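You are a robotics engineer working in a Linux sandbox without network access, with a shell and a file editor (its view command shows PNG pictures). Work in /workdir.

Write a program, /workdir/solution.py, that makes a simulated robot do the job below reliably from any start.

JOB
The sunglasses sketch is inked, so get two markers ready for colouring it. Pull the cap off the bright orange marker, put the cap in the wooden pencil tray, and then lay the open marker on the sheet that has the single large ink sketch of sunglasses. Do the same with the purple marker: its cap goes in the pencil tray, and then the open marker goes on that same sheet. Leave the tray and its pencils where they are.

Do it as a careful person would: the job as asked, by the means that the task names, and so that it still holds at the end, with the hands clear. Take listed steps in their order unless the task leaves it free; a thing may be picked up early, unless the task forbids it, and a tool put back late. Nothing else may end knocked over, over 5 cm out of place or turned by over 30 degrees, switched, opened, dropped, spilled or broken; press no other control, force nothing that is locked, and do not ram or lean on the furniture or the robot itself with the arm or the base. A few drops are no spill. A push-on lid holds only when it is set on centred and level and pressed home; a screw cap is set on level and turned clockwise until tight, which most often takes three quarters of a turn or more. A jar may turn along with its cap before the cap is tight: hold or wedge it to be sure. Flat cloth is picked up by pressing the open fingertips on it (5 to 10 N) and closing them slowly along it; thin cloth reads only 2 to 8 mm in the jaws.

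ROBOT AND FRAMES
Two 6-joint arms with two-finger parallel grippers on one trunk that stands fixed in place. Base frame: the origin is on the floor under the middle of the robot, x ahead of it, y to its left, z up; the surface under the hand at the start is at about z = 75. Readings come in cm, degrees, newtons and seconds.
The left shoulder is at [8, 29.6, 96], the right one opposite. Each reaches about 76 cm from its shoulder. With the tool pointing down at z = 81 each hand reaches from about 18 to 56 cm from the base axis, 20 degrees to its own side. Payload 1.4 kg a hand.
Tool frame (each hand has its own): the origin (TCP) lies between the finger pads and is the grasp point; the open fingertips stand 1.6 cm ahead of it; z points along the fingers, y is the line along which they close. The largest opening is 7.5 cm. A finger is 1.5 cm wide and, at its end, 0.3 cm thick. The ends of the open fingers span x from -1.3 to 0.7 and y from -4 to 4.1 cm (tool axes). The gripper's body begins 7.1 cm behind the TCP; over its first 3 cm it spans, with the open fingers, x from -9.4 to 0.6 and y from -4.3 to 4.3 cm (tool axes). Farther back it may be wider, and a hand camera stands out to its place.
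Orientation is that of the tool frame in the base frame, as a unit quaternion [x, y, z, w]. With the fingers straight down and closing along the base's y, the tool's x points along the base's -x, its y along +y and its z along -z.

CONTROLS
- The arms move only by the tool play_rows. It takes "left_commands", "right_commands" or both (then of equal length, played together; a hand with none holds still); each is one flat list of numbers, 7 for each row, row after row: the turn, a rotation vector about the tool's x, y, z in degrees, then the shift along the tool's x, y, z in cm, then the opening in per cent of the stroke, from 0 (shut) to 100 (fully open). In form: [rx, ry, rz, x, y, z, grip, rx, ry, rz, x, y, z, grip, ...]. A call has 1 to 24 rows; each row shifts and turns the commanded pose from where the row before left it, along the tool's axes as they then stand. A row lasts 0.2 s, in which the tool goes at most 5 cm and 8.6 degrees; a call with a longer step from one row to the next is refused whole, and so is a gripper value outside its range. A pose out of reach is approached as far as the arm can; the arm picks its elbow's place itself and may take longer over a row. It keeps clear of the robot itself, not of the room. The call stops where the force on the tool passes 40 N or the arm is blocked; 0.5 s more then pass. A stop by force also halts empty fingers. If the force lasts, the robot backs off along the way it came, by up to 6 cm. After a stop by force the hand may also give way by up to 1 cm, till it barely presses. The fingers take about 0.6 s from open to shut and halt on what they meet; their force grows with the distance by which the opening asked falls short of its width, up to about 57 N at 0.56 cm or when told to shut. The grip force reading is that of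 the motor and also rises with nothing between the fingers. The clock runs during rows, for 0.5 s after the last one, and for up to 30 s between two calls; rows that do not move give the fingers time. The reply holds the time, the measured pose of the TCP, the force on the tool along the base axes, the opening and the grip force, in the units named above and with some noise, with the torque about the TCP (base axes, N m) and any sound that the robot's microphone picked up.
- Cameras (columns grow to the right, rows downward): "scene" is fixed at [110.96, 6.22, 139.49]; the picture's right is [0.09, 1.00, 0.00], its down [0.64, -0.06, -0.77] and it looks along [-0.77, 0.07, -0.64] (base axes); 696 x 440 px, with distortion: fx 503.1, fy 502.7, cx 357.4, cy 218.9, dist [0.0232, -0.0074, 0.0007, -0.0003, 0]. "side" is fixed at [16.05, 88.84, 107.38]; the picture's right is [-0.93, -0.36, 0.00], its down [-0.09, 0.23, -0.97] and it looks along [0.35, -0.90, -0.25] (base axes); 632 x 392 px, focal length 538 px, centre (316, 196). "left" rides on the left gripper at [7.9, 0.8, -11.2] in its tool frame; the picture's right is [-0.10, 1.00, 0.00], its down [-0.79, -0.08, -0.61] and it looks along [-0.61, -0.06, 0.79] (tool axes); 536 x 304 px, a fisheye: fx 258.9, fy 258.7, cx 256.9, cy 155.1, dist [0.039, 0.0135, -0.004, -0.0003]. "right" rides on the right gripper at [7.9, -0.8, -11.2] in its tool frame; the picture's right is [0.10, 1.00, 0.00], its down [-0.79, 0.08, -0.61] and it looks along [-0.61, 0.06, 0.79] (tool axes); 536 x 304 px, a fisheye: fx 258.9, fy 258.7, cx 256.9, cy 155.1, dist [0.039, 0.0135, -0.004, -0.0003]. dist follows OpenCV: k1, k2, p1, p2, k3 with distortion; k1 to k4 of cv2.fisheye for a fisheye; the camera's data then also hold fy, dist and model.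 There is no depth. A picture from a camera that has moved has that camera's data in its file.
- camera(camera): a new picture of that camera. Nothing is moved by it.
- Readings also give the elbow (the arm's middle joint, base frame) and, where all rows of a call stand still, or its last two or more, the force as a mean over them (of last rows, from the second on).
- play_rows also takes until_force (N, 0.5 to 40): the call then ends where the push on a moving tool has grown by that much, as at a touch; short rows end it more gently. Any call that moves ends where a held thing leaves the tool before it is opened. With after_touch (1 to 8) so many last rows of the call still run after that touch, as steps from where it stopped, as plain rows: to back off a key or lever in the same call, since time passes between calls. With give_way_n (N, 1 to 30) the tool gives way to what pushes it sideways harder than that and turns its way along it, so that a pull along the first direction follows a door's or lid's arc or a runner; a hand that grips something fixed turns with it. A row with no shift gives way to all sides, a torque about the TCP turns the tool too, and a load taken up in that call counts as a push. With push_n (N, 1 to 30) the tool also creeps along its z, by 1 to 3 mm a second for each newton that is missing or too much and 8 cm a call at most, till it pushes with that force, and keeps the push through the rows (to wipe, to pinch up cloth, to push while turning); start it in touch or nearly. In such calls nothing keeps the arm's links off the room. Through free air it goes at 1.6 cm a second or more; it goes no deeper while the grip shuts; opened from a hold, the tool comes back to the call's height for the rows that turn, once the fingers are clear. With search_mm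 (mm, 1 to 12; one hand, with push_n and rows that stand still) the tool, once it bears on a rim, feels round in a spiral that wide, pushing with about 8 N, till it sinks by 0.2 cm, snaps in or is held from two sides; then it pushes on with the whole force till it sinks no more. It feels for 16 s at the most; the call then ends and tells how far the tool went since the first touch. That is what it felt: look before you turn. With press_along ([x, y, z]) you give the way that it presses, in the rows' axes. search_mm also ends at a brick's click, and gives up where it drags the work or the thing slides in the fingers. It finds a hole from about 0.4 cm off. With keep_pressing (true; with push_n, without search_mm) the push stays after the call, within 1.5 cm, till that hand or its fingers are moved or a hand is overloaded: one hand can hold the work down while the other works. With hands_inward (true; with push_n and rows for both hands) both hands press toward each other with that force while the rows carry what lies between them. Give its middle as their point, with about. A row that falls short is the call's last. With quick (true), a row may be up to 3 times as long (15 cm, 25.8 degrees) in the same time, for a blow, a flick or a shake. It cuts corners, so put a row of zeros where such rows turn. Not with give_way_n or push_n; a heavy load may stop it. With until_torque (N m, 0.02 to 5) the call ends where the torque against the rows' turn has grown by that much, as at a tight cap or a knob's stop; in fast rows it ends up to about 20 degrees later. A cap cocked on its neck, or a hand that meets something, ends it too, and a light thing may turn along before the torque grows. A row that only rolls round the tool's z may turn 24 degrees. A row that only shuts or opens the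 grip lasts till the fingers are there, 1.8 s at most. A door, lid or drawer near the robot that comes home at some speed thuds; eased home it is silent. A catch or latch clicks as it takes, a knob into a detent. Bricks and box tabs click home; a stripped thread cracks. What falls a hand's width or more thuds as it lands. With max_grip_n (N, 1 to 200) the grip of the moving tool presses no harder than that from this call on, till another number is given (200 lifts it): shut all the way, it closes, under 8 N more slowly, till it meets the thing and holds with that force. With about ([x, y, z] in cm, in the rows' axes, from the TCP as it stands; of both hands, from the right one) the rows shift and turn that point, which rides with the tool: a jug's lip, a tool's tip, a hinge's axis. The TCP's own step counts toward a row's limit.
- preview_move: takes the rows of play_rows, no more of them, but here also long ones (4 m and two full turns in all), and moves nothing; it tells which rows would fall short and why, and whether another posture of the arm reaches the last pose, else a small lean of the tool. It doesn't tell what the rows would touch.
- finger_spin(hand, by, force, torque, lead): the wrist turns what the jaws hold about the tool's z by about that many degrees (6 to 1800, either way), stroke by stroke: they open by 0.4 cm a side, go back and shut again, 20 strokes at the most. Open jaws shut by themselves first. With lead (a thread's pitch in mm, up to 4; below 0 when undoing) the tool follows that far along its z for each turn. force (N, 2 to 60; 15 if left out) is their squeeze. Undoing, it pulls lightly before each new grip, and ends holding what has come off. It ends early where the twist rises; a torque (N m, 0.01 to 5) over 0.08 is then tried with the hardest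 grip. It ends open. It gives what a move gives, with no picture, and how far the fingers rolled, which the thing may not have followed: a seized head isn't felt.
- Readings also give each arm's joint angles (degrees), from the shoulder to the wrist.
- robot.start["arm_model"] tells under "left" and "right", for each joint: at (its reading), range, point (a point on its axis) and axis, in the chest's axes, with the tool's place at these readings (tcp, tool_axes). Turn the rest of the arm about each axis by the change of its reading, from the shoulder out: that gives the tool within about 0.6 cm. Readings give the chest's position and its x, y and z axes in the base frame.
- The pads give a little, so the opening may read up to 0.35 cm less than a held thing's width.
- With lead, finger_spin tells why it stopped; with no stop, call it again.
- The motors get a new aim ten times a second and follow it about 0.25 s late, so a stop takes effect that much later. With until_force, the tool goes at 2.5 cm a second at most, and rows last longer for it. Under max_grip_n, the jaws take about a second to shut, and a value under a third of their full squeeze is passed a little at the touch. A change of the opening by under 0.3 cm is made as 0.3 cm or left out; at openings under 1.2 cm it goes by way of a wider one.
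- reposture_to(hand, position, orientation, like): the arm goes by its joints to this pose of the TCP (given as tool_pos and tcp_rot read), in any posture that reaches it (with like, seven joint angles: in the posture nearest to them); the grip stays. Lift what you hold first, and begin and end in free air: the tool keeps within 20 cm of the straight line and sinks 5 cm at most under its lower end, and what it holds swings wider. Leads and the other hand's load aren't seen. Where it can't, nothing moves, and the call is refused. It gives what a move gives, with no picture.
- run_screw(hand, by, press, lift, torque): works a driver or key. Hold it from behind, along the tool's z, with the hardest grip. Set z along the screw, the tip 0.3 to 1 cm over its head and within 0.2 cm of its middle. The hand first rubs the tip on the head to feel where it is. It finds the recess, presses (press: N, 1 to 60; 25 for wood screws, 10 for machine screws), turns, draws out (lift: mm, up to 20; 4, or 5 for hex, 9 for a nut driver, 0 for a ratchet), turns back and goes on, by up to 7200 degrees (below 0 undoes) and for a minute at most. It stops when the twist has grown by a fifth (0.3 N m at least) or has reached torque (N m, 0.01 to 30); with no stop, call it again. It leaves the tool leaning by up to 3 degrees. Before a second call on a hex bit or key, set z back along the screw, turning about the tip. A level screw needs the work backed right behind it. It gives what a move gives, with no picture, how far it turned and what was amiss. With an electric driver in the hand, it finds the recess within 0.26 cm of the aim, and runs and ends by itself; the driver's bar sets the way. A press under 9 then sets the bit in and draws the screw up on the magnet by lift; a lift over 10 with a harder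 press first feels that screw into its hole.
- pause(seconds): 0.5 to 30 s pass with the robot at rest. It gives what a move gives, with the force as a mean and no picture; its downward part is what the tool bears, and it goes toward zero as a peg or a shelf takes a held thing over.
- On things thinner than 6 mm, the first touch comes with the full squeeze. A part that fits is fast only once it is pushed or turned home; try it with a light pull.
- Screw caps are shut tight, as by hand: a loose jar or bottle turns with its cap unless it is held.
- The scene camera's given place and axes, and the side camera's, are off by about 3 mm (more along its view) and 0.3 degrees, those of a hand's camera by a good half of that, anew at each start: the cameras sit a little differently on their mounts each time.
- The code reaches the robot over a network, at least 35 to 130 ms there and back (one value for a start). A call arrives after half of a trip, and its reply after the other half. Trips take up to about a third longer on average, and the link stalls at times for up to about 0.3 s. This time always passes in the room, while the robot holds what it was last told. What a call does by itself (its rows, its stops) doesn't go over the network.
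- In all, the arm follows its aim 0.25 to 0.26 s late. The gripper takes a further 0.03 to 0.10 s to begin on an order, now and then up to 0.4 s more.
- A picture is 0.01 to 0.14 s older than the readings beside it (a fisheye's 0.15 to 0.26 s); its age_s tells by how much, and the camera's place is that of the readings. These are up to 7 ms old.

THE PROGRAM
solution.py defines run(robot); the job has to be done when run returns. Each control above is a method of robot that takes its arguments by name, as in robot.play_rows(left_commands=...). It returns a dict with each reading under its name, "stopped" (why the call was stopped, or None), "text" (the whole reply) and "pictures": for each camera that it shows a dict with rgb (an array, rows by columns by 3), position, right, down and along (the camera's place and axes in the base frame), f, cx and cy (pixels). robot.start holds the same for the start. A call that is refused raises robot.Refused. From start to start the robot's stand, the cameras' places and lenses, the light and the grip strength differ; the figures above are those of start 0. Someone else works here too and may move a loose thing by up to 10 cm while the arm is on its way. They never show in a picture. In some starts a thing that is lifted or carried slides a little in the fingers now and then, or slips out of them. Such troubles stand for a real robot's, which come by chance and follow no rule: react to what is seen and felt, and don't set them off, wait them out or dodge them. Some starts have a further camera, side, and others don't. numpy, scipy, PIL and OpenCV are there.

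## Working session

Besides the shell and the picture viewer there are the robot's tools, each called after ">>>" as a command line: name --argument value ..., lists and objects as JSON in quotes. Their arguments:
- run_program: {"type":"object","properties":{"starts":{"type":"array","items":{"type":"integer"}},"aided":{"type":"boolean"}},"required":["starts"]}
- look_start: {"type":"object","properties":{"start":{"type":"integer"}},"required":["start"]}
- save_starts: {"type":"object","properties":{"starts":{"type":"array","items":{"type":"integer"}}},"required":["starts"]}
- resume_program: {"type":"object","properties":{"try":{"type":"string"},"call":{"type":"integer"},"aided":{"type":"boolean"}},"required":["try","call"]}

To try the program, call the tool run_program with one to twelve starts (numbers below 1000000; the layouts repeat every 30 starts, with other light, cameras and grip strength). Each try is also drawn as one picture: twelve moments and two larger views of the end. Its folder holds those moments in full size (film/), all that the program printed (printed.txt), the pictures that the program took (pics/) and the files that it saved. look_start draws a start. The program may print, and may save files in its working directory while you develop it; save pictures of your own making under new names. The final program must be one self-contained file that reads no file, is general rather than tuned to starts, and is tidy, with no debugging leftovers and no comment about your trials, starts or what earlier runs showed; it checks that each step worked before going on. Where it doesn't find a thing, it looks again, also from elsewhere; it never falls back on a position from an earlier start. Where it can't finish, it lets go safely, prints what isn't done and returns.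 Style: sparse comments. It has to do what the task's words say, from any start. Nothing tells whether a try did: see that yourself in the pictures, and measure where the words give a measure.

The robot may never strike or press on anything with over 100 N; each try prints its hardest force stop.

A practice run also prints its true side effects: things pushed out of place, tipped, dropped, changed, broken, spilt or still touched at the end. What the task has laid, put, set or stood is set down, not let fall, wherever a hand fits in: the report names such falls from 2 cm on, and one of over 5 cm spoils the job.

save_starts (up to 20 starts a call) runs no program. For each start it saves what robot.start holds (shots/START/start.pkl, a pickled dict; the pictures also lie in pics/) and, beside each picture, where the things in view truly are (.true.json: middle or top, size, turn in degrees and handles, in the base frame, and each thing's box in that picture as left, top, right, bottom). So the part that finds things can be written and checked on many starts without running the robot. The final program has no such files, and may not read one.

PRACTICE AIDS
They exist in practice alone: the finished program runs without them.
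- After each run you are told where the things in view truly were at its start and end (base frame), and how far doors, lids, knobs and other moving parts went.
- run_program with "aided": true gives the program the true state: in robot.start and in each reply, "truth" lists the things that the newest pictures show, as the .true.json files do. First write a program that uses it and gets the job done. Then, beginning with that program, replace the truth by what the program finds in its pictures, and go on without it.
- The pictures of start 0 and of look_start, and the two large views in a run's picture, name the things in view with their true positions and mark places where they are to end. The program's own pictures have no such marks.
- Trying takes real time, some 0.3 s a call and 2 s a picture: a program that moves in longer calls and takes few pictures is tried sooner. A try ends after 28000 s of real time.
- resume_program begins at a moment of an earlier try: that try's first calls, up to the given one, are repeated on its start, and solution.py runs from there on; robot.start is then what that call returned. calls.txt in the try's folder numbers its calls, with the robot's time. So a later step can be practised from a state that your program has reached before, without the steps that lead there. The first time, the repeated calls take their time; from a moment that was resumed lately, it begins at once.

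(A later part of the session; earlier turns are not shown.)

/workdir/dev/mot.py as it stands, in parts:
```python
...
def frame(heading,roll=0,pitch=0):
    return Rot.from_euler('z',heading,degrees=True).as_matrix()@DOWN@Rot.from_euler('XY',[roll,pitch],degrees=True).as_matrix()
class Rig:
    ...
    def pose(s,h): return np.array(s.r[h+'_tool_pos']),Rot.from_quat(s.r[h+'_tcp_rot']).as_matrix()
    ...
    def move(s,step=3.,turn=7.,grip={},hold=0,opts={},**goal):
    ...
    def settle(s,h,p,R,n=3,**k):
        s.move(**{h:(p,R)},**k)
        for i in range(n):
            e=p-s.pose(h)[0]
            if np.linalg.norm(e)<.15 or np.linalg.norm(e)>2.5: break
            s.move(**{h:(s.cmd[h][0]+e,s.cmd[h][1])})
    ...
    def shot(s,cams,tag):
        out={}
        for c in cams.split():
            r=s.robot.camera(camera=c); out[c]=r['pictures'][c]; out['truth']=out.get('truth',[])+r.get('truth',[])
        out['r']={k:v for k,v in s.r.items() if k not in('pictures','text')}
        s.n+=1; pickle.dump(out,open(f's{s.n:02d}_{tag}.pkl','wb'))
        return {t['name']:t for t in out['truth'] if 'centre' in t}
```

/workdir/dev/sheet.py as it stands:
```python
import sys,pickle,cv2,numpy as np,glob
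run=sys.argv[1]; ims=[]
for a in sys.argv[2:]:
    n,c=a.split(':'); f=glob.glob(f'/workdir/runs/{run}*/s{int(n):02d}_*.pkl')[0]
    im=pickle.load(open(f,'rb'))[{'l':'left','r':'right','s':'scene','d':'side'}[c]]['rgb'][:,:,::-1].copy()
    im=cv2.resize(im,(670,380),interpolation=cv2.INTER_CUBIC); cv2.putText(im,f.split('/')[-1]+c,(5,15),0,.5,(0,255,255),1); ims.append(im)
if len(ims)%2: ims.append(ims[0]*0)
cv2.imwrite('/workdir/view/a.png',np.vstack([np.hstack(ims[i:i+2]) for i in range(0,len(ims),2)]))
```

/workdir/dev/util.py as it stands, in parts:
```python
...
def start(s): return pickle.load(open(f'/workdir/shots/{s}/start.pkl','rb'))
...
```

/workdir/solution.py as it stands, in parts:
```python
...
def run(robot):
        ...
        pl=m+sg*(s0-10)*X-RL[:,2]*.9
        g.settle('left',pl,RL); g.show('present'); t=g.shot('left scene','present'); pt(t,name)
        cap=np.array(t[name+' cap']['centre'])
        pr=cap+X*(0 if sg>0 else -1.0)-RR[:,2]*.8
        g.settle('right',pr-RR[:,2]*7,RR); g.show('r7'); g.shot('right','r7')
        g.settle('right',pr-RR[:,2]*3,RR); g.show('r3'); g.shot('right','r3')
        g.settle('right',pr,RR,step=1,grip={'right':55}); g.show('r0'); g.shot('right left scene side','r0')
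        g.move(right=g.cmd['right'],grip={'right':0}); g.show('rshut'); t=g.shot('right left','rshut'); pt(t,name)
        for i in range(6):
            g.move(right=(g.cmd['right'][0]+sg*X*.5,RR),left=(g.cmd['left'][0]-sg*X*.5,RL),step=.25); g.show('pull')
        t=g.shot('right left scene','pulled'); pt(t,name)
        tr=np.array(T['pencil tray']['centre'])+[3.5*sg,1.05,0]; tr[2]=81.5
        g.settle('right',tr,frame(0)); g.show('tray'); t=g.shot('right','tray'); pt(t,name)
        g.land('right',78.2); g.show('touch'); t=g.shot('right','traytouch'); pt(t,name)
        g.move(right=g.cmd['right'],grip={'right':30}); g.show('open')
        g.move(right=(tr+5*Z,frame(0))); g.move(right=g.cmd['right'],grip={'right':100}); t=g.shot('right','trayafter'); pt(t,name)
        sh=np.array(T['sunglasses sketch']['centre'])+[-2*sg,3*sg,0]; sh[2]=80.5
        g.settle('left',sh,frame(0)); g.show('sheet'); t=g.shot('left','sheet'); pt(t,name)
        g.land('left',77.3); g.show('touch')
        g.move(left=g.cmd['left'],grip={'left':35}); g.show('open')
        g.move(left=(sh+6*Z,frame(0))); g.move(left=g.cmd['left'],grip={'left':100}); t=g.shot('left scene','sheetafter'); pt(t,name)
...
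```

View /workdir/view/a.png

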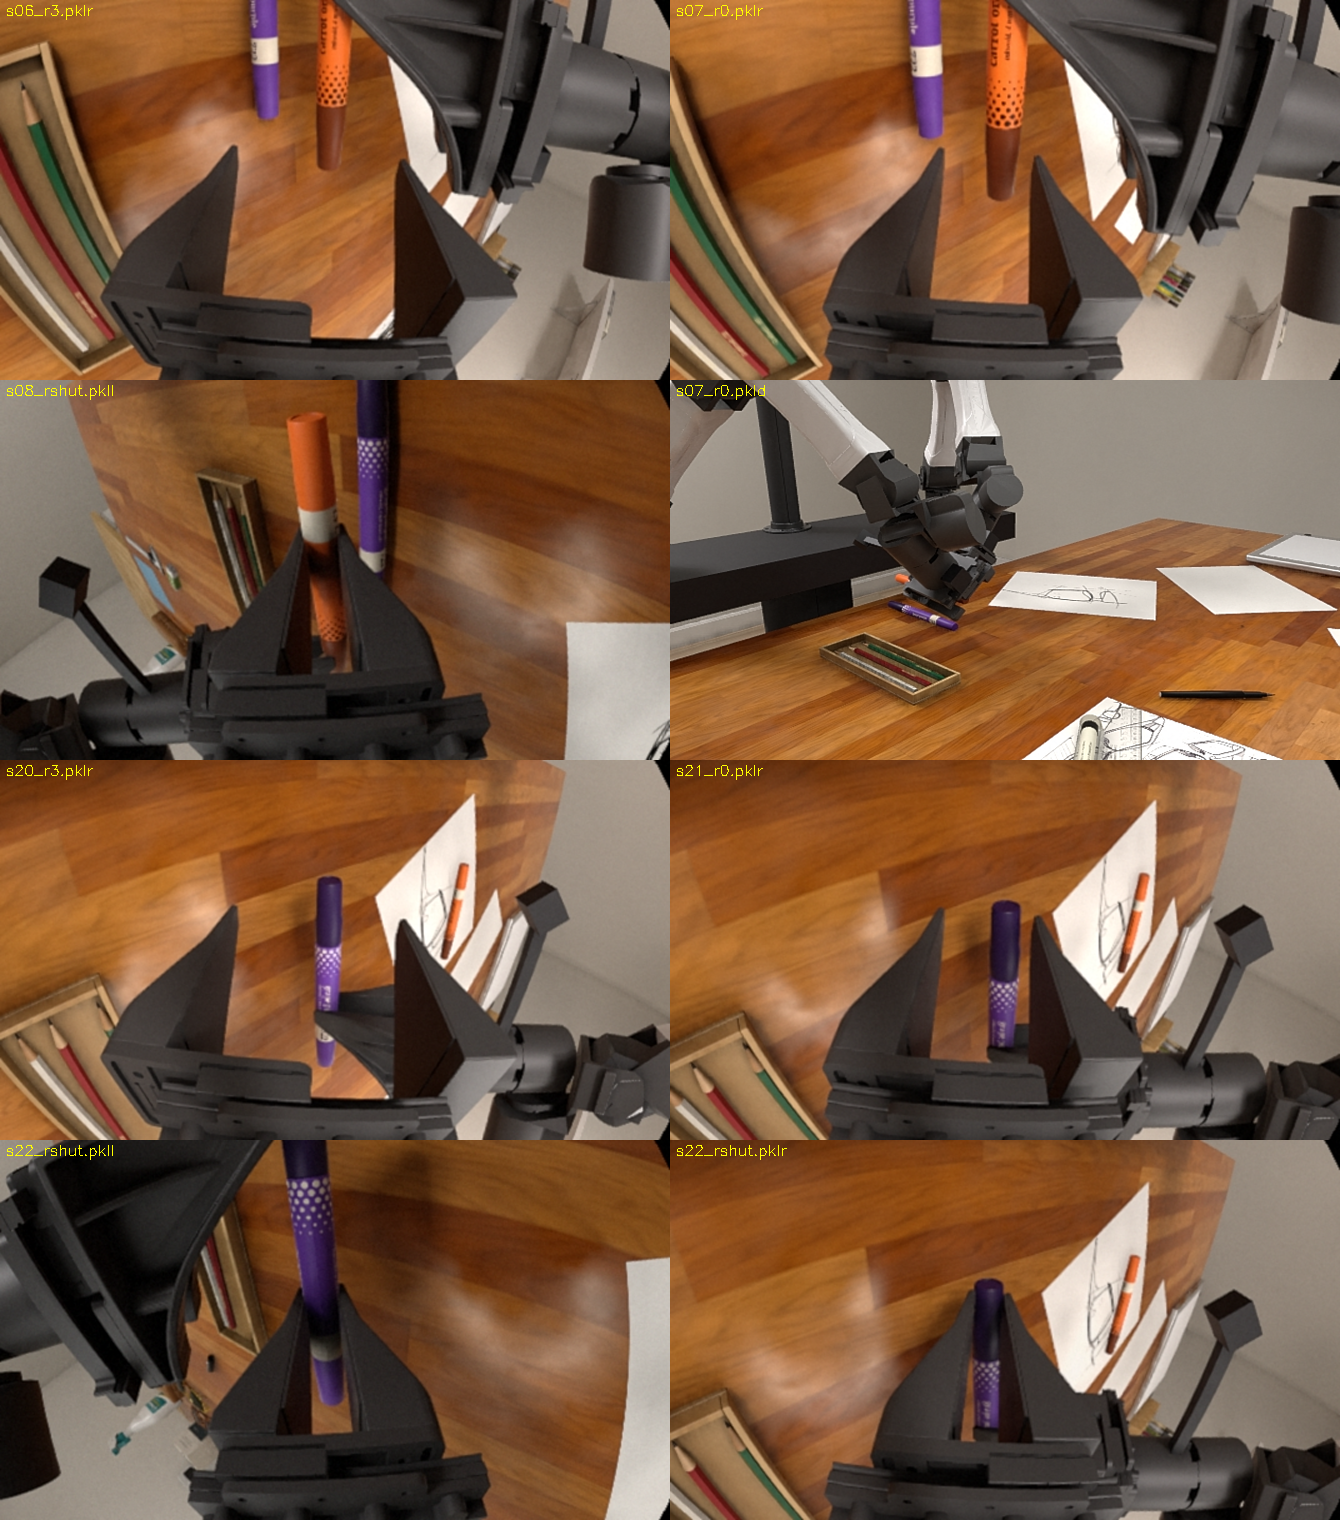

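```bash
cd /workdir; cat >> dev/mot.py <<'EOF'
class Kin:
    def __init__(s,start,h):
        m=start['arm_model'][h]; s.use=[i for i,a in enumerate(m['axis']) if np.linalg.norm(a)>.5]
        s.at=np.radians(m['at'])[s.use]; s.pt=np.array(m['point'])[s.use]+start['chest position']; s.ax=np.array(m['axis'])[s.use]
        s.rng=np.radians(m['range'])[s.use]; s.tcp=np.array(m['tcp'])+start['chest position']; s.R=Rot.from_matrix(np.array(m['tool_axes']).T).as_matrix()
    def fk(s,q):
        R=np.eye(3);t=np.zeros(3);P=[];A=[]
        for p,a,d in zip(s.pt,s.ax,q-s.at):
            P.append(R@p+t);A.append(R@a); Q=Rot.from_rotvec(a*d).as_matrix(); t=t+R@(p-Q@p); R=R@Q
        p=R@s.tcp+t; A=np.array(A)
        return p,R@s.R,np.vstack([np.cross(A,p-np.array(P)).T,A.T])
    def ik(s,p,R,q=None):
        q=s.at.copy() if q is None else q.copy()
        for i in range(60):
            p0,R0,J=s.fk(q); e=np.r_[p-p0,20*Rot.from_matrix(R@R0.T).as_rotvec()]; J[3:]*=20
            if np.linalg.norm(e)<.01: break
            d=np.linalg.solve(J.T@J+np.eye(6),J.T@e); q=np.clip(q+d*min(1,.3/np.abs(d).max()),*s.rng.T)
        return q,np.linalg.norm(e)
EOF
python3 -c "
import sys; sys.path.insert(0,'dev')
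from mot import *; from util import start
np.set_printoptions(precision=2,suppress=True,linewidth=150)
st=start(2)
for a,b,sg in (('s08_rshut','s09_pulled',1),('s22_rshut','s23_pulled',-1)):
  A=pickle.load(open(f'runs/005_start2/{a}.pkl','rb'))['r'];B=pickle.load(open(f'runs/005_start2/{b}.pkl','rb'))['r']
  for h,k in (('left',-1),('right',1)):
    K=Kin(st,h); qa=np.radians(A[h+'_joint angles'])[K.use]; qb=np.radians(B[h+'_joint angles'])[K.use]
    p,R,J=K.fk(qa); qc,e=K.ik(p+[3*sg*k,0,0],R,qa); J=K.fk(qb)[2]
    W=np.r_[np.array(B[h+'_ft_force'])-A[h+'_ft_force'],np.array(B[h+'_moment'])-A[h+'_moment']]
    tau=J[:3].T@W[:3]/100+J[3:].T@W[3:]
    print(h,p-A[h+'_tool_pos'],W,'dq',np.degrees(qb-qc),'tau',tau,'k',tau/(qb-qc))
for h,roll in (('left',0),('left',40),('right',0),('right',-40)):
  K=Kin(st,h); print(h,roll)
  for y in (-25,-15,-5,5,15,25,35,45):
    ok=[x for x in range(16,70,2) if K.ik(np.array([x,y,80.]),frame(0,roll))[1]<.05]; print('  y',y,ok[:1],ok[-1:],end='')
  print()
"
```

```text
left [-0.03  0.01  0.01] [ 6.6   1.4  -1.9  -0.08  0.13 -0.05] dq [-1.57  0.59 -0.89 -2.81  2.34 -0.26] tau [-2.04 -0.05 -1.48 -0.82  0.86 -0.05] k [74.48 -4.98 95.51 16.78 21.01 11.6 ]
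right [-0.01  0.03  0.04] [-9.7  -2.3   1.5   0.01 -0.14  0.12] dq [ 1.31 -0.24  1.45  4.64 -1.81 -1.17] tau [ 2.48  0.64  2.61  1.72 -0.79 -0.22] k [ 108.98 -150.65  103.23   21.2    24.91   10.9 ]
left [0.03 0.01 0.08] [-12.3    0.6    2.3   -0.02  -0.27   0.15] dq [ 1.14  0.17  1.19  4.02 -0.73 -0.02] tau [ 2.9   0.61  3.23  2.06 -0.93 -0.02] k [146.16 207.7  155.77  29.44  72.52  61.11]
right [-0.05 -0.01  0.  ] [10.1   3.1  -2.1   0.16  0.16 -0.16] dq [-1.32  0.21 -1.59 -2.49  2.71  0.71] tau [-2.74 -0.57 -3.13 -1.62  1.19  0.26] k [ 119.07 -156.66  112.61   37.19   25.06   21.29]
left 0
  y -25 [] []  y -15 [16] [28]  y -5 [16] [40]  y 5 [16] [48]  y 15 [16] [52]  y 25 [16] [54]  y 35 [16] [54]  y 45 [16] [52]
left 40
  y -25 [16] [38]  y -15 [16] [46]  y -5 [16] [52]  y 5 [16] [54]  y 15 [16] [54]  y 25 [16] [54]  y 35 [16] [50]  y 45 [16] [42]
right 0
  y -25 [16] [54]  y -15 [16] [52]  y -5 [16] [48]  y 5 [16] [40]  y 15 [16] [28]  y 25 [] []  y 35 [] []  y 45 [] []
right -40
  y -25 [16] [54]  y -15 [16] [54]  y -5 [16] [54]  y 5 [16] [52]  y 15 [16] [46]  y 25 [16] [38]  y 35 [16] [22]  y 45 [] []
```

```bash
cd /workdir; python3 - <<'EOF'
s=open('solution.py').read()
a=s.index("        for i in range(6):"); b=s.index("        t=g.shot('right left scene','pulled')")
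s=s[:a]+"""        K={h:Kin(robot.start,h) for h in g.cmd}; c0=dict(g.cmd); q0={h:np.radians(g.r[h+'_joint angles'])[K[h].use] for h in K}; m0={h:g.pose(h) for h in K}
        for F in range(3,40,3):
            goal={}
            for h,kk in(('left',-1),('right',1)):
                p0,R0,J=K[h].fk(q0[h]); p1,R1,_=K[h].fk(q0[h]+J[:3].T@(X*sg*kk*F)/100/np.array([90,90,90,20,20,20]))
                goal[h]=(c0[h][0]+p1-p0,R1@R0.T@c0[h][1])
            g.move(**goal,step=.4)
            print('pull',F,*[(np.round(goal[h][0]-c0[h][0],1).tolist(),np.round(g.pose(h)[0]-m0[h][0],1).tolist(),np.round(Rot.from_matrix(g.pose(h)[1]@m0[h][1].T).as_rotvec(degrees=True)).tolist(),g.r[h+'_ft_force'],g.r[h+'_width']) for h in K],g.r['stopped'],[(k,v) for k,v in g.r.items() if k not in robot.start and 'allow' not in k])
            if ((g.pose('right')[0]-m0['right'][0])-(g.pose('left')[0]-m0['left'][0]))[0]*sg>4.5: break
"""+s[b:]
s=s.replace("g.settle('right',tr,frame(0))","g.move(right=(g.cmd['right'][0]+[0,-8,0],RR)); g.settle('right',tr,frame(0))")
open('solution.py','w').write(s)
EOF
cat >> solution.py <<'EOF'
_run=run
def run(robot):
    _run(robot); print(' '*2500)
EOF
```

```text
(no output)
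```

>>> run_program --starts '[2]' --aided true

```text
start 2: the program ran to its end; ended at 135 s after 162 calls; force stops 0; side effects: none; picture: runs/006_start2/film.png
truly, at the start (base frame, cm): carrot orange marker middle [46.5, 11.0, 75.8], turned -90.0 degrees; pencil tray top [43.0, -13.0, 75.4], turned -90.0 degrees; sunglasses sketch middle [43.0, 30.0, 75.0], its own corners [[25.6, 33.2, 75.0], [35.5, 14.0, 75.0], [60.4, 26.8, 75.0], [50.5, 46.0, 75.0]], 100% lying open; grape purple marker middle [32.5, 2.0, 75.8], turned -90.0 degrees; white 2H pencil middle [42.7, -15.1, 75.7], turned 90.0 degrees; red 2B pencil middle [42.9, -13.0, 75.7], turned 90.0 degrees; pencil tray middle [43.0, -13.0, 75.8], turned -90.0 degrees; green HB pencil middle [43.1, -10.9, 75.7], turned 90.0 degrees; grape purple marker cap middle [26.1, 2.0, 75.8], turned -90.0 degrees; carrot orange marker cap middle [52.9, 11.0, 75.8], turned -90.0 degrees; black felt pen cap middle [63.6, -26.2, 75.7], turned -120.0 degrees
truly, at the end (base frame, cm): carrot orange marker middle [43.5, 33.0, 75.8], turned -89.0 degrees; pencil tray top [43.0, -13.0, 75.4], turned -90.0 degrees; sunglasses sketch middle [43.2, 29.9, 75.0], its own corners [[25.9, 33.3, 75.0], [35.7, 14.0, 75.0], [60.6, 26.6, 75.0], [50.8, 45.9, 75.0]], 100% lying open; grape purple marker middle [43.9, 26.9, 75.8], turned -88.0 degrees; grape purple marker cap middle [40.6, -12.5, 76.1], turned -96.0 degrees; green HB pencil middle [43.1, -10.3, 75.7], turned 88.0 degrees; pencil tray middle [43.0, -13.0, 75.8], turned -90.0 degrees; red 2B pencil middle [42.8, -14.0, 75.7], turned 92.0 degrees; white 2H pencil middle [42.7, -15.1, 75.7], turned 90.0 degrees; carrot orange marker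 cap middle [46.5, -11.9, 76.1], turned 83.0 degrees; black felt pen cap middle [63.6, -26.2, 75.7], turned -120.0 degrees; blank sheet middle [63.4, 53.2, 75.0], its own corners [[60.4, 70.6, 75.0], [45.8, 54.7, 75.0], [66.3, 35.8, 75.0], [81.0, 51.7, 75.0]], 100% lying open; eraser middle [58.0, -41.0, 75.6], turned -20.0 degrees; ruler roller middle [75.5, -15.8, 75.9], turned to 0.1 degrees (shut 0.0, open 360.0); rolling ruler middle [77.3, -14.8, 76.0], turned -61.0 degrees; black felt pen middle [78.1, 8.4, 75.5], turned -49.0 degrees
truly, parts that move: caliper slide slides from 0 (shut) to 150 (open) mm: 0 at the start, 0 to 0 on the way, 0 at the end; ruler roller turns from 0 (shut) to 360 (open) degrees: 0.1 at the start, 0.1 to 0.1 on the way, 0.1 at the end
```

```bash
cd /workdir; grep -E '^(pull|land|    \[|tray|open)' runs/006_start2/printed.txt | cut -c1-270
```

```text
land [(76.65, 77.21, 1.4), (76.3, 76.92, 2.0), (75.95, 76.66, 2.4), (75.6, 76.65, 2.8), (75.25, 76.63, 5.1)]
    [([46.5, 10.7, 75.8], -88.0, 90), ([52.9, 11.0, 75.8], -88.0, 90)]
    [([33.4, 2.8, 80.9], -88.0, 92), ([39.8, 2.8, 80.7], -88.0, 92)]
    [([33.4, 2.7, 80.8], -89.0, 93), ([39.7, 2.6, 80.5], -89.0, 94)]
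pull 3 ([-1.2, 0.1, -0.3], [-0.1, -0.0, 0.0], [-0.0, 0.0, -0.0], [1.3, -0.1, 0.3], 1.44) ([1.3, -0.1, 0.4], [0.2, -0.2, -0.0], [-0.0, 0.0, -0.0], [-6.4, -2.6, 1.0], 1.21) None []
pull 6 ([-2.5, 0.3, -0.6], [-0.2, -0.0, -0.1], [-0.0, -0.0, -0.0], [4.9, 0.9, -0.6], 1.44) ([2.5, -0.2, 0.8], [0.3, -0.3, -0.0], [-0.0, -0.0, -0.0], [-7.8, -1.5, 1.0], 1.21) None []
pull 9 ([-3.7, 0.4, -0.8], [-0.3, -0.0, -0.1], [-0.0, -0.0, -0.0], [6.7, 0.5, 0.1], 1.44) ([3.8, -0.3, 1.3], [0.3, -0.4, -0.1], [-1.0, -0.0, -0.0], [-9.8, -2.8, 1.0], 1.21) None []
pull 12 ([-4.9, 0.6, -0.9], [0.7, -0.2, -0.2], [0.0, -3.0, 0.0], [8.9, 0.9, -0.2], 1.44) ([5.1, -0.5, 1.9], [1.7, -0.7, 0.2], [-0.0, -3.0, -1.0], [-11.1, -2.1, -0.3], 1.21) None []
pull 15 ([-6.1, 0.8, -1.1], [-10.0, 1.6, 0.1], [3.0, 21.0, -6.0], [3.4, 1.2, -0.2], 1.44) ([6.3, -0.6, 2.4], [12.2, -1.6, 4.4], [3.0, -23.0, -12.0], [-3.9, -0.6, -1.7], 1.17) None [('heard', 'pop')]
    [([23.0, 4.1, 80.0], -79.0, 115), ([52.2, 1.3, 84.3], -114.0, 72)]
tray 42.7 | [21.57, 5.05, 81.52] F[3.8, 0.2, 1.3] w1.44 g51.9 q[32, 28, 128, 24, 47, 34] | [46.51, -11.98, 81.56] F[11.9, 3.3, -0.8] w1.17 g51.8 q[22, 55, 62, 63, 90, 22] None []
    [([23.0, 4.1, 80.0], -79.0, 115), ([46.1, -12.6, 79.6], -87.0, 92)]
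land [(77.85, 79.27, 1.6), (77.5, 79.01, 1.5), (77.15, 78.68, 1.4), (76.8, 78.34, 2.4), (76.45, 78.3, 3.4), (76.1, 77.93, 2.8), (75.75, 77.91, 2.4), (75.4, 77.89, 5.3)]
    [([23.0, 4.1, 80.0], -79.0, 115), ([46.1, -12.4, 76.4], -82.0, 93)]
open 52.2 | [21.57, 5.05, 81.52] F[3.3, 0.8, 0.3] w1.44 g52.1 q[32, 28, 128, 24, 47, 34] | [46.57, -11.7, 78.42] F[-3.3, -0.9, -1.0] w2.26 g0.0 q[22, 57, 65, 57, 90, 22] None []
    [([23.0, 4.1, 80.0], -79.0, 115), ([46.1, -12.2, 76.1], -73.0, 92)]
    [([43.0, 33.0, 79.4], -89.0, 95), ([46.1, -12.1, 76.1], 76.0, 91)]
land [(76.95, 77.11, 4.7), (76.6, 77.08, 5.2), (76.25, 76.79, 4.5), (75.9, 76.66, 7.1), (75.55, 76.65, 9.0)]
open 65.5 | [41.66, 33.2, 76.69] F[-1.6, -0.1, 3.9] w2.61 g0.1 q[-4, 44, 96, 42, 90, -5] | [46.86, -11.78, 86.57] F[4.3, 1.6, 0.3] w7.49 g0.1 q[22, 54, 51, 74, 90, 22] None []
    [([43.5, 33.0, 75.8], -89.0, 90), ([46.2, -12.3, 76.1], -84.0, 92)]
land [(76.65, 76.8, 1.4), (76.3, 76.72, 4.4), (75.95, 76.68, 4.7)]
    [([32.5, 1.6, 75.8], -89.0, 90), ([26.1, 1.5, 75.8], -89.0, 90)]
    [([38.5, 2.8, 80.6], -88.0, 89), ([32.2, 2.7, 80.8], -88.0, 89)]
    [([38.6, 2.8, 80.6], -89.0, 91), ([32.2, 2.6, 80.5], -89.0, 90)]
pull 3 ([1.2, 0.0, 0.3], [0.1, -0.0, -0.0], [-0.0, 1.0, -0.0], [2.5, -1.7, -1.8], 1.44) ([-1.3, -0.1, -0.4], [-0.2, 0.1, 0.0], [0.0, 0.0, 1.0], [1.0, 0.2, 1.4], 1.29) None []
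pull 6 ([2.5, 0.1, 0.7], [0.2, -0.0, -0.1], [-0.0, 1.0, -0.0], [-6.2, 0.3, -0.9], 1.44) ([-2.5, -0.3, -0.7], [-0.3, 0.2, 0.0], [0.0, -0.0, 1.0], [3.5, 0.1, 2.4], 1.29) None []
pull 9 ([3.7, 0.2, 1.2], [0.6, 0.3, 0.0], [-0.0, -0.0, -0.0], [-10.8, -3.1, -3.4], 1.44) ([-3.8, -0.5, -0.9], [-0.5, 0.6, 0.1], [1.0, -0.0, 1.0], [9.4, 1.6, 4.0], 1.29) None []
pull 12 ([4.9, 0.3, 1.7], [11.9, 1.8, 5.0], [-3.0, -23.0, 8.0], [-1.8, 0.6, -0.7], 1.44) ([-5.0, -0.7, -1.2], [-12.7, -4.8, -3.1], [-13.0, 27.0, 5.0], [0.8, -0.6, 0.8], 1.29) None [('heard', 'pop')]
    [([50.8, 4.5, 85.5], -100.0, 114), ([19.3, -2.4, 77.2], -57.0, 61)]
tray 110.0 | [51.56, 5.34, 86.14] F[-0.8, -0.6, -2.5] w1.44 g52.1 q[17, 39, 93, 9, 58, 28] | [39.54, -11.85, 81.54] F[-0.2, 0.6, -2.3] w1.29 g52.6 q[25, 46, 79, 60, 89, 24] None []
    [([50.8, 4.5, 85.5], -100.0, 114), ([40.4, -12.3, 79.8], -44.0, 82)]
land [(77.85, 77.85, 5.5), (77.5, 77.79, 5.9), (77.15, 77.63, 8.7), (76.8, 77.44, 9.3), (76.45, 77.43, 9.9)]
    [([50.8, 4.5, 85.5], -100.0, 114), ([40.7, -12.1, 76.1], -114.0, 91)]
open 117.5 | [51.56, 5.34, 86.14] F[-1.0, -0.5, -1.7] w1.44 g52.4 q[17, 39, 92, 9, 58, 28] | [39.87, -11.54, 76.95] F[-1.6, 0.7, 2.1] w2.26 g0.0 q[26, 49, 84, 50, 89, 24] None []
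    [([50.8, 4.5, 85.5], -100.0, 114), ([40.6, -12.5, 76.1], -96.0, 92)]
    [([43.7, 26.8, 79.2], -88.0, 96), ([40.6, -12.5, 76.1], -96.0, 92)]
land [(76.95, 78.24, 2.2), (76.6, 77.86, 1.3), (76.25, 77.46, 0.9), (75.9, 77.17, 1.5), (75.55, 77.16, 3.4), (75.2, 77.15, 4.1)]
open 132.4 | [44.73, 27.13, 77.28] F[2.2, 0.3, -1.3] w2.61 g0.0 q[4, 46, 88, 44, 89, 4] | [39.61, -10.36, 84.64] F[0.0, -1.1, 0.0] w7.49 g0.0 q[27, 45, 74, 66, 89, 26] None []
    [([43.9, 26.9, 75.8], -88.0, 90), ([40.6, -12.5, 76.1], -96.0, 92)]
```

```bash
cd /workdir; sed -n 30,52p runs/006_start2/calls.txt | tr '\n' ';'; python3 dev/sheet.py 006 9:r 9:l 10:r 13:l 23:r 24:r 26:r 28:s
```

```text
30 24.1 s play_rows;31 24.1 s camera;32 25.3 s play_rows;33 26.1 s play_rows;34 26.1 s camera;35 26.2 s camera;36 26.2 s camera;37 26.3 s camera;38 27.3 s play_rows;39 27.3 s camera;40 27.4 s camera;41 28.7 s play_rows;42 30.2 s play_rows;43 31.5 s play_rows;44 34.7 s play_rows;45 38.6 s play_rows;46 38.7 s camera;47 38.8 s camera;48 38.8 s camera;49 40.2 s play_rows;50 42.0 s play_rows;51 42.7 s play_rows;52 42.8 s camera;
```

View /workdir/view/a.png

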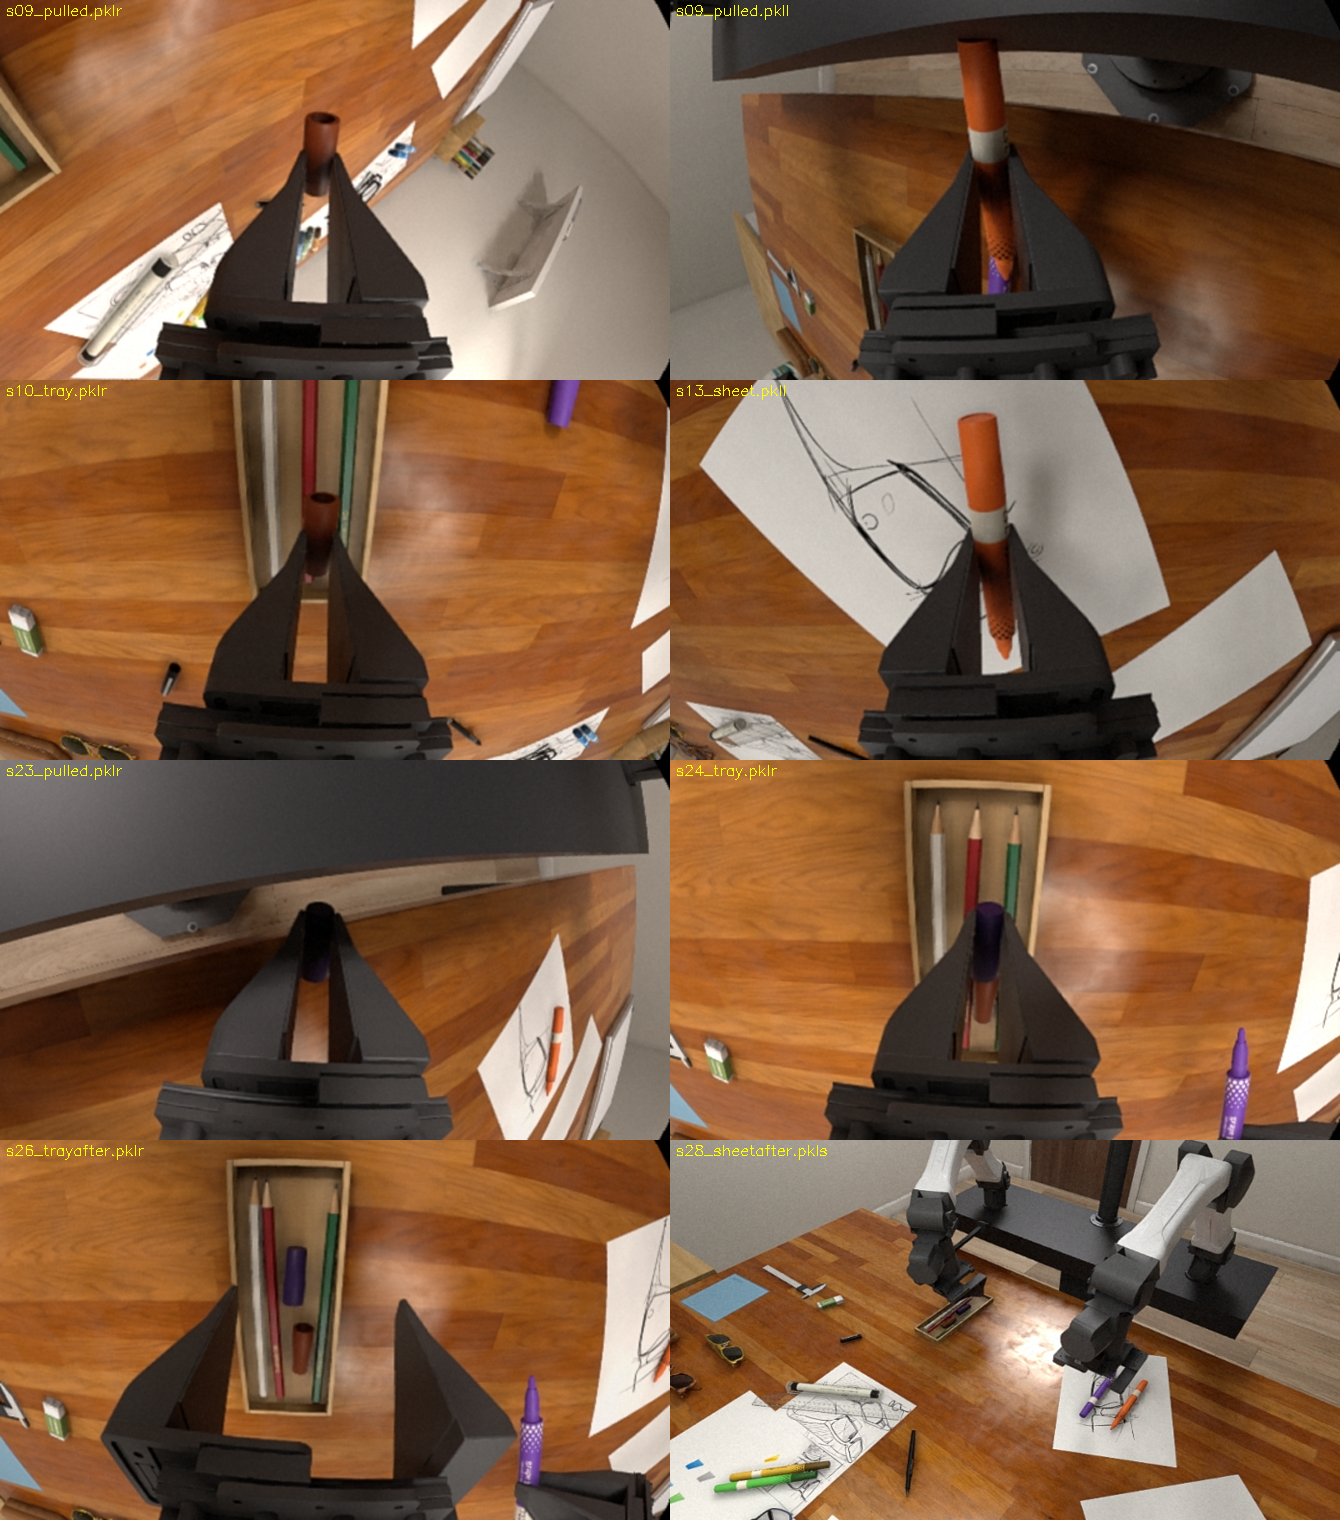

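```bash
cd /workdir; cp solution.py dev/exp1.py; cat > solution.py <<'EOF'
import sys; sys.path.insert(0,'/workdir/dev')
from mot import *
from util import start
def run(robot):
    g=Rig(robot); X=np.array([1.,0,0]); sg=1
    K={h:Kin(start(2),h) for h in g.cmd}; c0={'left':(g.cmd['left'][0],frame(0,40)),'right':(g.cmd['right'][0],frame(0,-40))}; g.cmd=dict(c0)
    q0={h:np.radians(g.r[h+'_joint angles'])[K[h].use] for h in K}; m0={h:g.pose(h) for h in K}
    def rep(F,goal):
        print(F,g.r['time_s'],*[(np.round(goal[h][0]-c0[h][0],1)[0].tolist(),np.round(Rot.from_matrix(goal[h][1]@c0[h][1].T).magnitude()*57.3).tolist(),np.round(g.pose(h)[0]-m0[h][0],1).tolist(),g.r[h+'_ft_force']) for h in K],g.r['stopped'],[(k,v) for k,v in g.r.items() if k not in start(2) and 'allow' not in k and k!='truth' and 'mean' not in k])
    for F in [4,8]+list(range(9,40,1)):
        goal={}
        for h,kk in(('left',-1),('right',1)):
            p0,R0,J=K[h].fk(q0[h]); p1,R1,_=K[h].fk(q0[h]+J[:3].T@(X*sg*kk*F)/100/np.array([90,90,90,20,20,20]))
            goal[h]=(c0[h][0]+p1-p0,R1@R0.T@c0[h][1])
        g.move(**goal,step=.5); rep(F,goal)
        if ((g.pose('right')[0]-m0['right'][0])-(g.pose('left')[0]-m0['left'][0]))[0]*sg>4.5: break
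    g.r=robot.pause(seconds=1); rep('pause',goal)
    g.move(**goal); rep('zero',goal)
    g.move(**{h:(p+[0,0,.1],R) for h,(p,R) in goal.items()}); rep('tiny',goal)
    print(' '*2500)
EOF
```

```text
(no output)
```

>>> resume_program --try "006_start2" --call 38

```text
start 2: the program ran to its end; ended at 40 s after 8 calls; force stops 0; side effects: marker orange is still touched; marker orange/cap is still touched; picture: runs/007_start2/film.png
truly, at the start (base frame, cm): carrot orange marker middle [46.5, 11.0, 75.8], turned -90.0 degrees; pencil tray top [43.0, -13.0, 75.4], turned -90.0 degrees; sunglasses sketch middle [43.0, 30.0, 75.0], its own corners [[25.6, 33.2, 75.0], [35.5, 14.0, 75.0], [60.4, 26.8, 75.0], [50.5, 46.0, 75.0]], 100% lying open; grape purple marker middle [32.5, 2.0, 75.8], turned -90.0 degrees; white 2H pencil middle [42.7, -15.1, 75.7], turned 90.0 degrees; red 2B pencil middle [42.9, -13.0, 75.7], turned 90.0 degrees; pencil tray middle [43.0, -13.0, 75.8], turned -90.0 degrees; green HB pencil middle [43.1, -10.9, 75.7], turned 90.0 degrees; grape purple marker cap middle [26.1, 2.0, 75.8], turned -90.0 degrees; carrot orange marker cap middle [52.9, 11.0, 75.8], turned -90.0 degrees; black felt pen cap middle [63.6, -26.2, 75.7], turned -120.0 degrees
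truly, at the end (base frame, cm): carrot orange marker middle [26.7, 3.3, 79.5], turned -83.0 degrees; pencil tray top [43.0, -13.0, 75.4], turned -90.0 degrees; sunglasses sketch middle [43.0, 30.0, 75.0], its own corners [[25.6, 33.2, 75.0], [35.5, 14.0, 75.0], [60.4, 26.8, 75.0], [50.5, 46.0, 75.0]], 100% lying open; grape purple marker middle [32.5, 2.0, 75.8], turned -90.0 degrees; carrot orange marker cap middle [45.1, 2.4, 82.7], turned -101.0 degrees; grape purple marker cap middle [26.1, 2.0, 75.8], turned -90.0 degrees; green HB pencil middle [43.1, -10.9, 75.7], turned 90.0 degrees; red 2B pencil middle [42.9, -13.0, 75.7], turned 90.0 degrees; pencil tray middle [43.0, -13.0, 75.8], turned -90.0 degrees; white 2H pencil middle [42.7, -15.1, 75.7], turned 90.0 degrees; black felt pen cap middle [63.6, -26.2, 75.7], turned -120.0 degrees; black felt pen middle [78.1, 8.4, 75.5], turned -49.0 degrees; ruler roller middle [75.5, -15.8, 75.9], turned to 0.1 degrees (shut 0.0, open 360.0); rolling ruler middle [77.3, -14.8, 76.0], turned -61.0 degrees; sports frame study sheet middle [82.7, -10.5, 75.0], its own corners [[68.4, -0.2, 75.1], [69.1, -21.8, 75.0], [97.1, -20.8, 75.0], [96.3, 0.8, 75.0]], 100% lying open; honey yellow marker cap middle [88.1, -3.8, 75.8], turned 46.0 degrees
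truly, parts that move: caliper slide slides from 0 (shut) to 150 (open) mm: 0 at the start, 0 to 0 on the way, 0 at the end; ruler roller turns from 0 (shut) to 360 (open) degrees: 0.1 at the start, 0.1 to 0.1 on the way, 0.1 at the end
```

```bash
cd /workdir; cut -c1-250 runs/007*/printed.txt
```

```text
4 28.7 (-1.7, 3.0, [-0.1, -0.1, -0.0], [-2.9, 0.8, -0.2]) (1.7, 3.0, [0.3, -0.2, -0.0], [-7.9, -2.0, 2.6]) None []
8 30.2 (-3.3, 7.0, [-0.2, -0.0, -0.0], [6.5, 0.1, -0.5]) (3.4, 7.0, [0.4, -0.3, -0.0], [-0.1, 1.9, -0.4]) None []
RESYNC 9.1, 43.8, 0.0, 93.8, 19.7, 55.9, 35.8]
right_elbow: [23.7, -20.1, 115.1]
left joints allow a turn about the tool's z of: [160.0, -80.0]
right joints allow a turn about the tool's z of: [80.0, -160.0]
chest position: [-0.0, 0.01, 96.01]
chest axes: [[1.0, 0.0, 0.0], [0.0, 1.0, 0.0], [0.0, 0.0, 1.0]]
RESYNC 9.1, 43.8, 0.0, 93.8, 19.7, 55.9, 35.8]
right_elbow: [23.7, -20.1, 115.1]
left joints allow a turn about the tool's z of: [160.0, -80.0]
right joints allow a turn about the tool's z of: [80.0, -160.0]
chest position: [-0.0, 0.01, 96.01]
chest axes: [[1.0, 0.0, 0.0], [0.0, 1.0, 0.0], [0.0, 0.0, 1.0]]
9 31.0 (-3.7, 8.0, [-0.3, -0.0, -0.1], [5.8, 1.0, 0.7]) (3.8, 8.0, [0.4, -0.4, -0.1], [-10.3, -2.3, 0.8]) None []
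RESYNC 9, 43.7, 0.0, 93.6, 20.1, 56.6, 35.5]
right_elbow: [23.69, -20.2, 115.09]
left joints allow a turn about the tool's z of: [160.0, -80.0]
right joints allow a turn about the tool's z of: [80.0, -160.0]
chest position: [-0.0, 0.01, 96.01]
chest axes: [[1.0, 0.0, 0.0], [0.0, 1.0, 0.0], [0.0, 0.0, 1.0]]
RESYNC 9, 43.7, 0.0, 93.6, 20.1, 56.6, 35.5]
right_elbow: [23.69, -20.2, 115.09]
left joints allow a turn about the tool's z of: [160.0, -80.0]
right joints allow a turn about the tool's z of: [80.0, -160.0]
chest position: [-0.0, 0.01, 96.01]
chest axes: [[1.0, 0.0, 0.0], [0.0, 1.0, 0.0], [0.0, 0.0, 1.0]]
10 33.5 (-4.1, 9.0, [-0.6, -0.0, -0.3], [11.4, 1.0, 0.5]) (4.2, 9.0, [0.5, -0.6, -0.1], [-8.5, 0.7, -0.5]) None []
RESYNC 0.0, 89.9, 4.9, 63.6, 37.5]
right_elbow: [23.8, -21.79, 115.7]
left joints allow a turn about the tool's z of: [150.0, -80.0]
right joints allow a turn about the tool's z of: [80.0, -160.0]
chest position: [-0.0, 0.01, 96.01]
chest axes: [[1.0, 0.0, 0.0], [0.0, 1.0, 0.0], [0.0, 0.0, 1.0]]
heard: pop
RESYNC 0.0, 89.9, 4.9, 63.6, 37.5]
right_elbow: [23.8, -21.79, 115.7]
left joints allow a turn about the tool's z of: [150.0, -80.0]
right joints allow a turn about the tool's z of: [80.0, -160.0]
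chest position: [-0.0, 0.01, 96.01]
chest axes: [[1.0, 0.0, 0.0], [0.0, 1.0, 0.0], [0.0, 0.0, 1.0]]
heard: pop
11 36.1 (-4.5, 10.0, [-10.0, 1.6, -0.7], [0.6, 0.6, 0.0]) (4.7, 9.0, [11.0, -1.1, 4.7], [6.8, 1.7, -2.1]) None [('heard', 'pop')]
pause 37.6 (-4.5, 10.0, [-10.0, 1.6, -0.7], [-0.2, 0.4, -0.5]) (4.7, 9.0, [11.0, -1.1, 4.7], [3.3, 0.8, -1.6]) None []
zero 38.9 (-4.5, 10.0, [-6.3, 0.7, -0.8], [-3.2, 1.1, 1.3]) (4.7, 9.0, [5.4, -0.2, 2.6], [4.0, 1.0, -0.6]) None []
tiny 39.6 (-4.5, 10.0, [-6.3, 0.7, -0.8], [-0.7, 0.4, 0.6]) (4.7, 9.0, [5.2, -0.3, 2.5], [1.0, -0.4, 0.5]) None []
                                                                                                                                                                                                                                                          
```

```bash
cd /workdir; sed -i '/RESYNC/d' dev/mot.py; sed -i "s/g.move(\*\*goal,step=.5); rep/g.move(**goal,step=.5,hold=3); rep/; s/g.r\[h+'_ft_force'\]) for/g.r.get(h+'_mean force')) for/" solution.py
```

```text
(no output)
```

>>> resume_program --try "006_start2" --call 38

```text
start 2: the program ran to its end; ended at 58 s after 22 calls; force stops 0; side effects: marker orange is still touched; marker orange/cap is still touched; picture: runs/008_start2/film.png
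truly, at the start (base frame, cm): carrot orange marker middle [46.5, 11.0, 75.8], turned -90.0 degrees; pencil tray top [43.0, -13.0, 75.4], turned -90.0 degrees; sunglasses sketch middle [43.0, 30.0, 75.0], its own corners [[25.6, 33.2, 75.0], [35.5, 14.0, 75.0], [60.4, 26.8, 75.0], [50.5, 46.0, 75.0]], 100% lying open; grape purple marker middle [32.5, 2.0, 75.8], turned -90.0 degrees; white 2H pencil middle [42.7, -15.1, 75.7], turned 90.0 degrees; red 2B pencil middle [42.9, -13.0, 75.7], turned 90.0 degrees; pencil tray middle [43.0, -13.0, 75.8], turned -90.0 degrees; green HB pencil middle [43.1, -10.9, 75.7], turned 90.0 degrees; grape purple marker cap middle [26.1, 2.0, 75.8], turned -90.0 degrees; carrot orange marker cap middle [52.9, 11.0, 75.8], turned -90.0 degrees; black felt pen cap middle [63.6, -26.2, 75.7], turned -120.0 degrees
truly, at the end (base frame, cm): carrot orange marker middle [23.2, 4.2, 78.8], turned -80.0 degrees; pencil tray top [43.0, -13.0, 75.4], turned -90.0 degrees; sunglasses sketch middle [43.0, 30.0, 75.0], its own corners [[25.6, 33.2, 75.0], [35.5, 14.0, 75.0], [60.4, 26.8, 75.0], [50.5, 46.0, 75.0]], 100% lying open; grape purple marker middle [32.5, 2.0, 75.8], turned -90.0 degrees; carrot orange marker cap middle [50.1, 0.8, 83.3], turned -111.0 degrees; grape purple marker cap middle [26.1, 2.0, 75.8], turned -90.0 degrees; green HB pencil middle [43.1, -10.9, 75.7], turned 90.0 degrees; red 2B pencil middle [42.9, -13.0, 75.7], turned 90.0 degrees; pencil tray middle [43.0, -13.0, 75.8], turned -90.0 degrees; white 2H pencil middle [42.7, -15.1, 75.7], turned 90.0 degrees; black felt pen middle [78.1, 8.4, 75.5], turned -49.0 degrees; black felt pen cap middle [63.6, -26.2, 75.7], turned -120.0 degrees; ruler roller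 middle [75.5, -15.8, 75.9], turned to 0.1 degrees (shut 0.0, open 360.0); rolling ruler middle [77.3, -14.8, 76.0], turned -61.0 degrees; sports frame study sheet middle [82.7, -10.5, 75.0], its own corners [[68.4, -0.2, 75.1], [69.1, -21.8, 75.0], [97.1, -20.8, 75.0], [96.3, 0.8, 75.0]], 100% lying open; honey yellow marker cap middle [88.1, -3.8, 75.8], turned 46.0 degrees
truly, parts that move: ruler roller turns from 0 (shut) to 360 (open) degrees: 0.1 at the start, 0.1 to 0.1 on the way, 0.1 at the end
```

```bash
cd /workdir; cut -c1-250 runs/008*/printed.txt
```

```text
4 29.2 (-1.7, 3.0, [-0.1, -0.1, -0.0], [3.11, 0.5, -0.08]) (1.7, 3.0, [0.3, -0.2, -0.0], [-6.27, -2.28, 1.07]) None []
8 31.2 (-3.3, 7.0, [-0.2, -0.0, -0.1], [4.5, 0.81, -0.52]) (3.4, 7.0, [0.3, -0.3, -0.1], [-3.74, 0.56, -0.06]) None []
9 32.6 (-3.7, 8.0, [-0.3, -0.1, -0.1], [6.01, 0.62, -0.38]) (3.8, 8.0, [0.3, -0.4, -0.1], [-10.4, -1.77, 0.37]) None []
10 34.0 (-4.1, 9.0, [-0.4, -0.0, -0.2], [6.18, 0.89, -0.32]) (4.2, 9.0, [0.4, -0.5, -0.1], [-9.56, -1.58, 0.25]) None []
11 35.4 (-4.5, 10.0, [-0.4, -0.1, -0.2], [7.07, 1.58, 0.54]) (4.7, 9.0, [0.4, -0.5, -0.1], [-8.78, -0.77, -0.37]) None []
12 36.8 (-4.9, 10.0, [-0.4, -0.1, -0.2], [8.47, 1.06, -0.07]) (5.1, 10.0, [0.4, -0.6, -0.1], [-9.83, -0.91, -0.04]) None []
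13 38.2 (-5.3, 11.0, [-0.4, -0.1, -0.2], [5.66, 2.04, 1.46]) (5.5, 11.0, [0.5, -0.6, -0.1], [-10.02, -0.88, -0.41]) None []
14 39.6 (-5.7, 12.0, [-0.4, -0.2, -0.2], [9.81, 0.66, 0.52]) (5.9, 12.0, [0.5, -0.6, -0.1], [-8.75, -0.11, -0.09]) None []
15 41.0 (-6.1, 13.0, [-0.4, -0.2, -0.2], [9.14, 0.99, -0.28]) (6.3, 13.0, [0.5, -0.8, -0.1], [-15.13, -1.89, -0.15]) None []
16 42.4 (-6.5, 14.0, [-0.4, -0.2, -0.3], [9.47, 1.75, 0.58]) (6.8, 14.0, [0.5, -0.8, -0.1], [-11.64, -1.04, -0.1]) None []
17 43.8 (-6.9, 15.0, [-0.4, -0.2, -0.2], [9.72, 1.52, -0.1]) (7.2, 15.0, [0.6, -0.8, -0.1], [-11.39, -0.74, -0.72]) None []
18 45.2 (-7.3, 16.0, [-0.4, -0.2, -0.3], [10.21, 1.21, 0.79]) (7.6, 16.0, [0.7, -0.9, -0.1], [-9.08, 0.84, -0.38]) None []
19 46.6 (-7.7, 16.0, [-0.5, -0.3, -0.3], [10.0, 2.48, 1.81]) (8.0, 16.0, [0.7, -0.9, -0.1], [-12.53, -0.4, -0.35]) None []
20 48.0 (-8.1, 17.0, [-0.5, -0.3, -0.3], [10.04, 2.22, 1.48]) (8.4, 17.0, [0.7, -0.9, -0.1], [-10.03, 0.49, -1.03]) None []
21 49.4 (-8.5, 18.0, [-0.4, -0.3, -0.3], [10.59, 1.79, 1.01]) (8.9, 18.0, [0.7, -1.0, -0.1], [-15.26, -0.56, -1.02]) None []
22 50.9 (-8.9, 19.0, [-0.5, -0.3, -0.4], [11.74, 2.3, 0.81]) (9.3, 19.0, [0.8, -1.0, -0.1], [-17.56, -1.86, -0.63]) None []
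23 52.3 (-9.3, 20.0, [-0.5, -0.3, -0.4], [13.19, 1.72, 1.31]) (9.7, 20.0, [0.8, -1.0, -0.1], [-11.71, 0.2, -1.23]) None []
24 53.6 (-9.7, 21.0, [-0.7, -0.2, -0.5], [14.43, 1.63, 0.93]) (10.1, 21.0, [0.8, -1.2, -0.1], [-20.23, -2.33, -0.93]) None []
25 55.0 (-10.0, 22.0, [-9.7, 1.5, -1.2], [-1.57, 0.62, 0.37]) (10.5, 22.0, [9.9, -1.9, 3.1], [0.07, -0.95, -1.35]) None [('heard', 'pop')]
pause 56.6 (-10.0, 22.0, [-9.7, 1.5, -1.2], [-1.12, 0.37, -0.35]) (10.5, 22.0, [9.9, -1.9, 3.1], [-0.58, -1.24, -1.32]) None []
zero 57.4 (-10.0, 22.0, [-9.7, 1.5, -1.2], [-1.09, 0.87, -0.35]) (10.5, 22.0, [9.9, -1.9, 3.1], [-0.68, -1.5, -1.37]) None []
tiny 58.2 (-10.0, 22.0, [-9.8, 1.6, -1.2], None) (10.5, 22.0, [10.0, -1.9, 3.3], None) None []
                                                                                                                                                                                                                                                          
```

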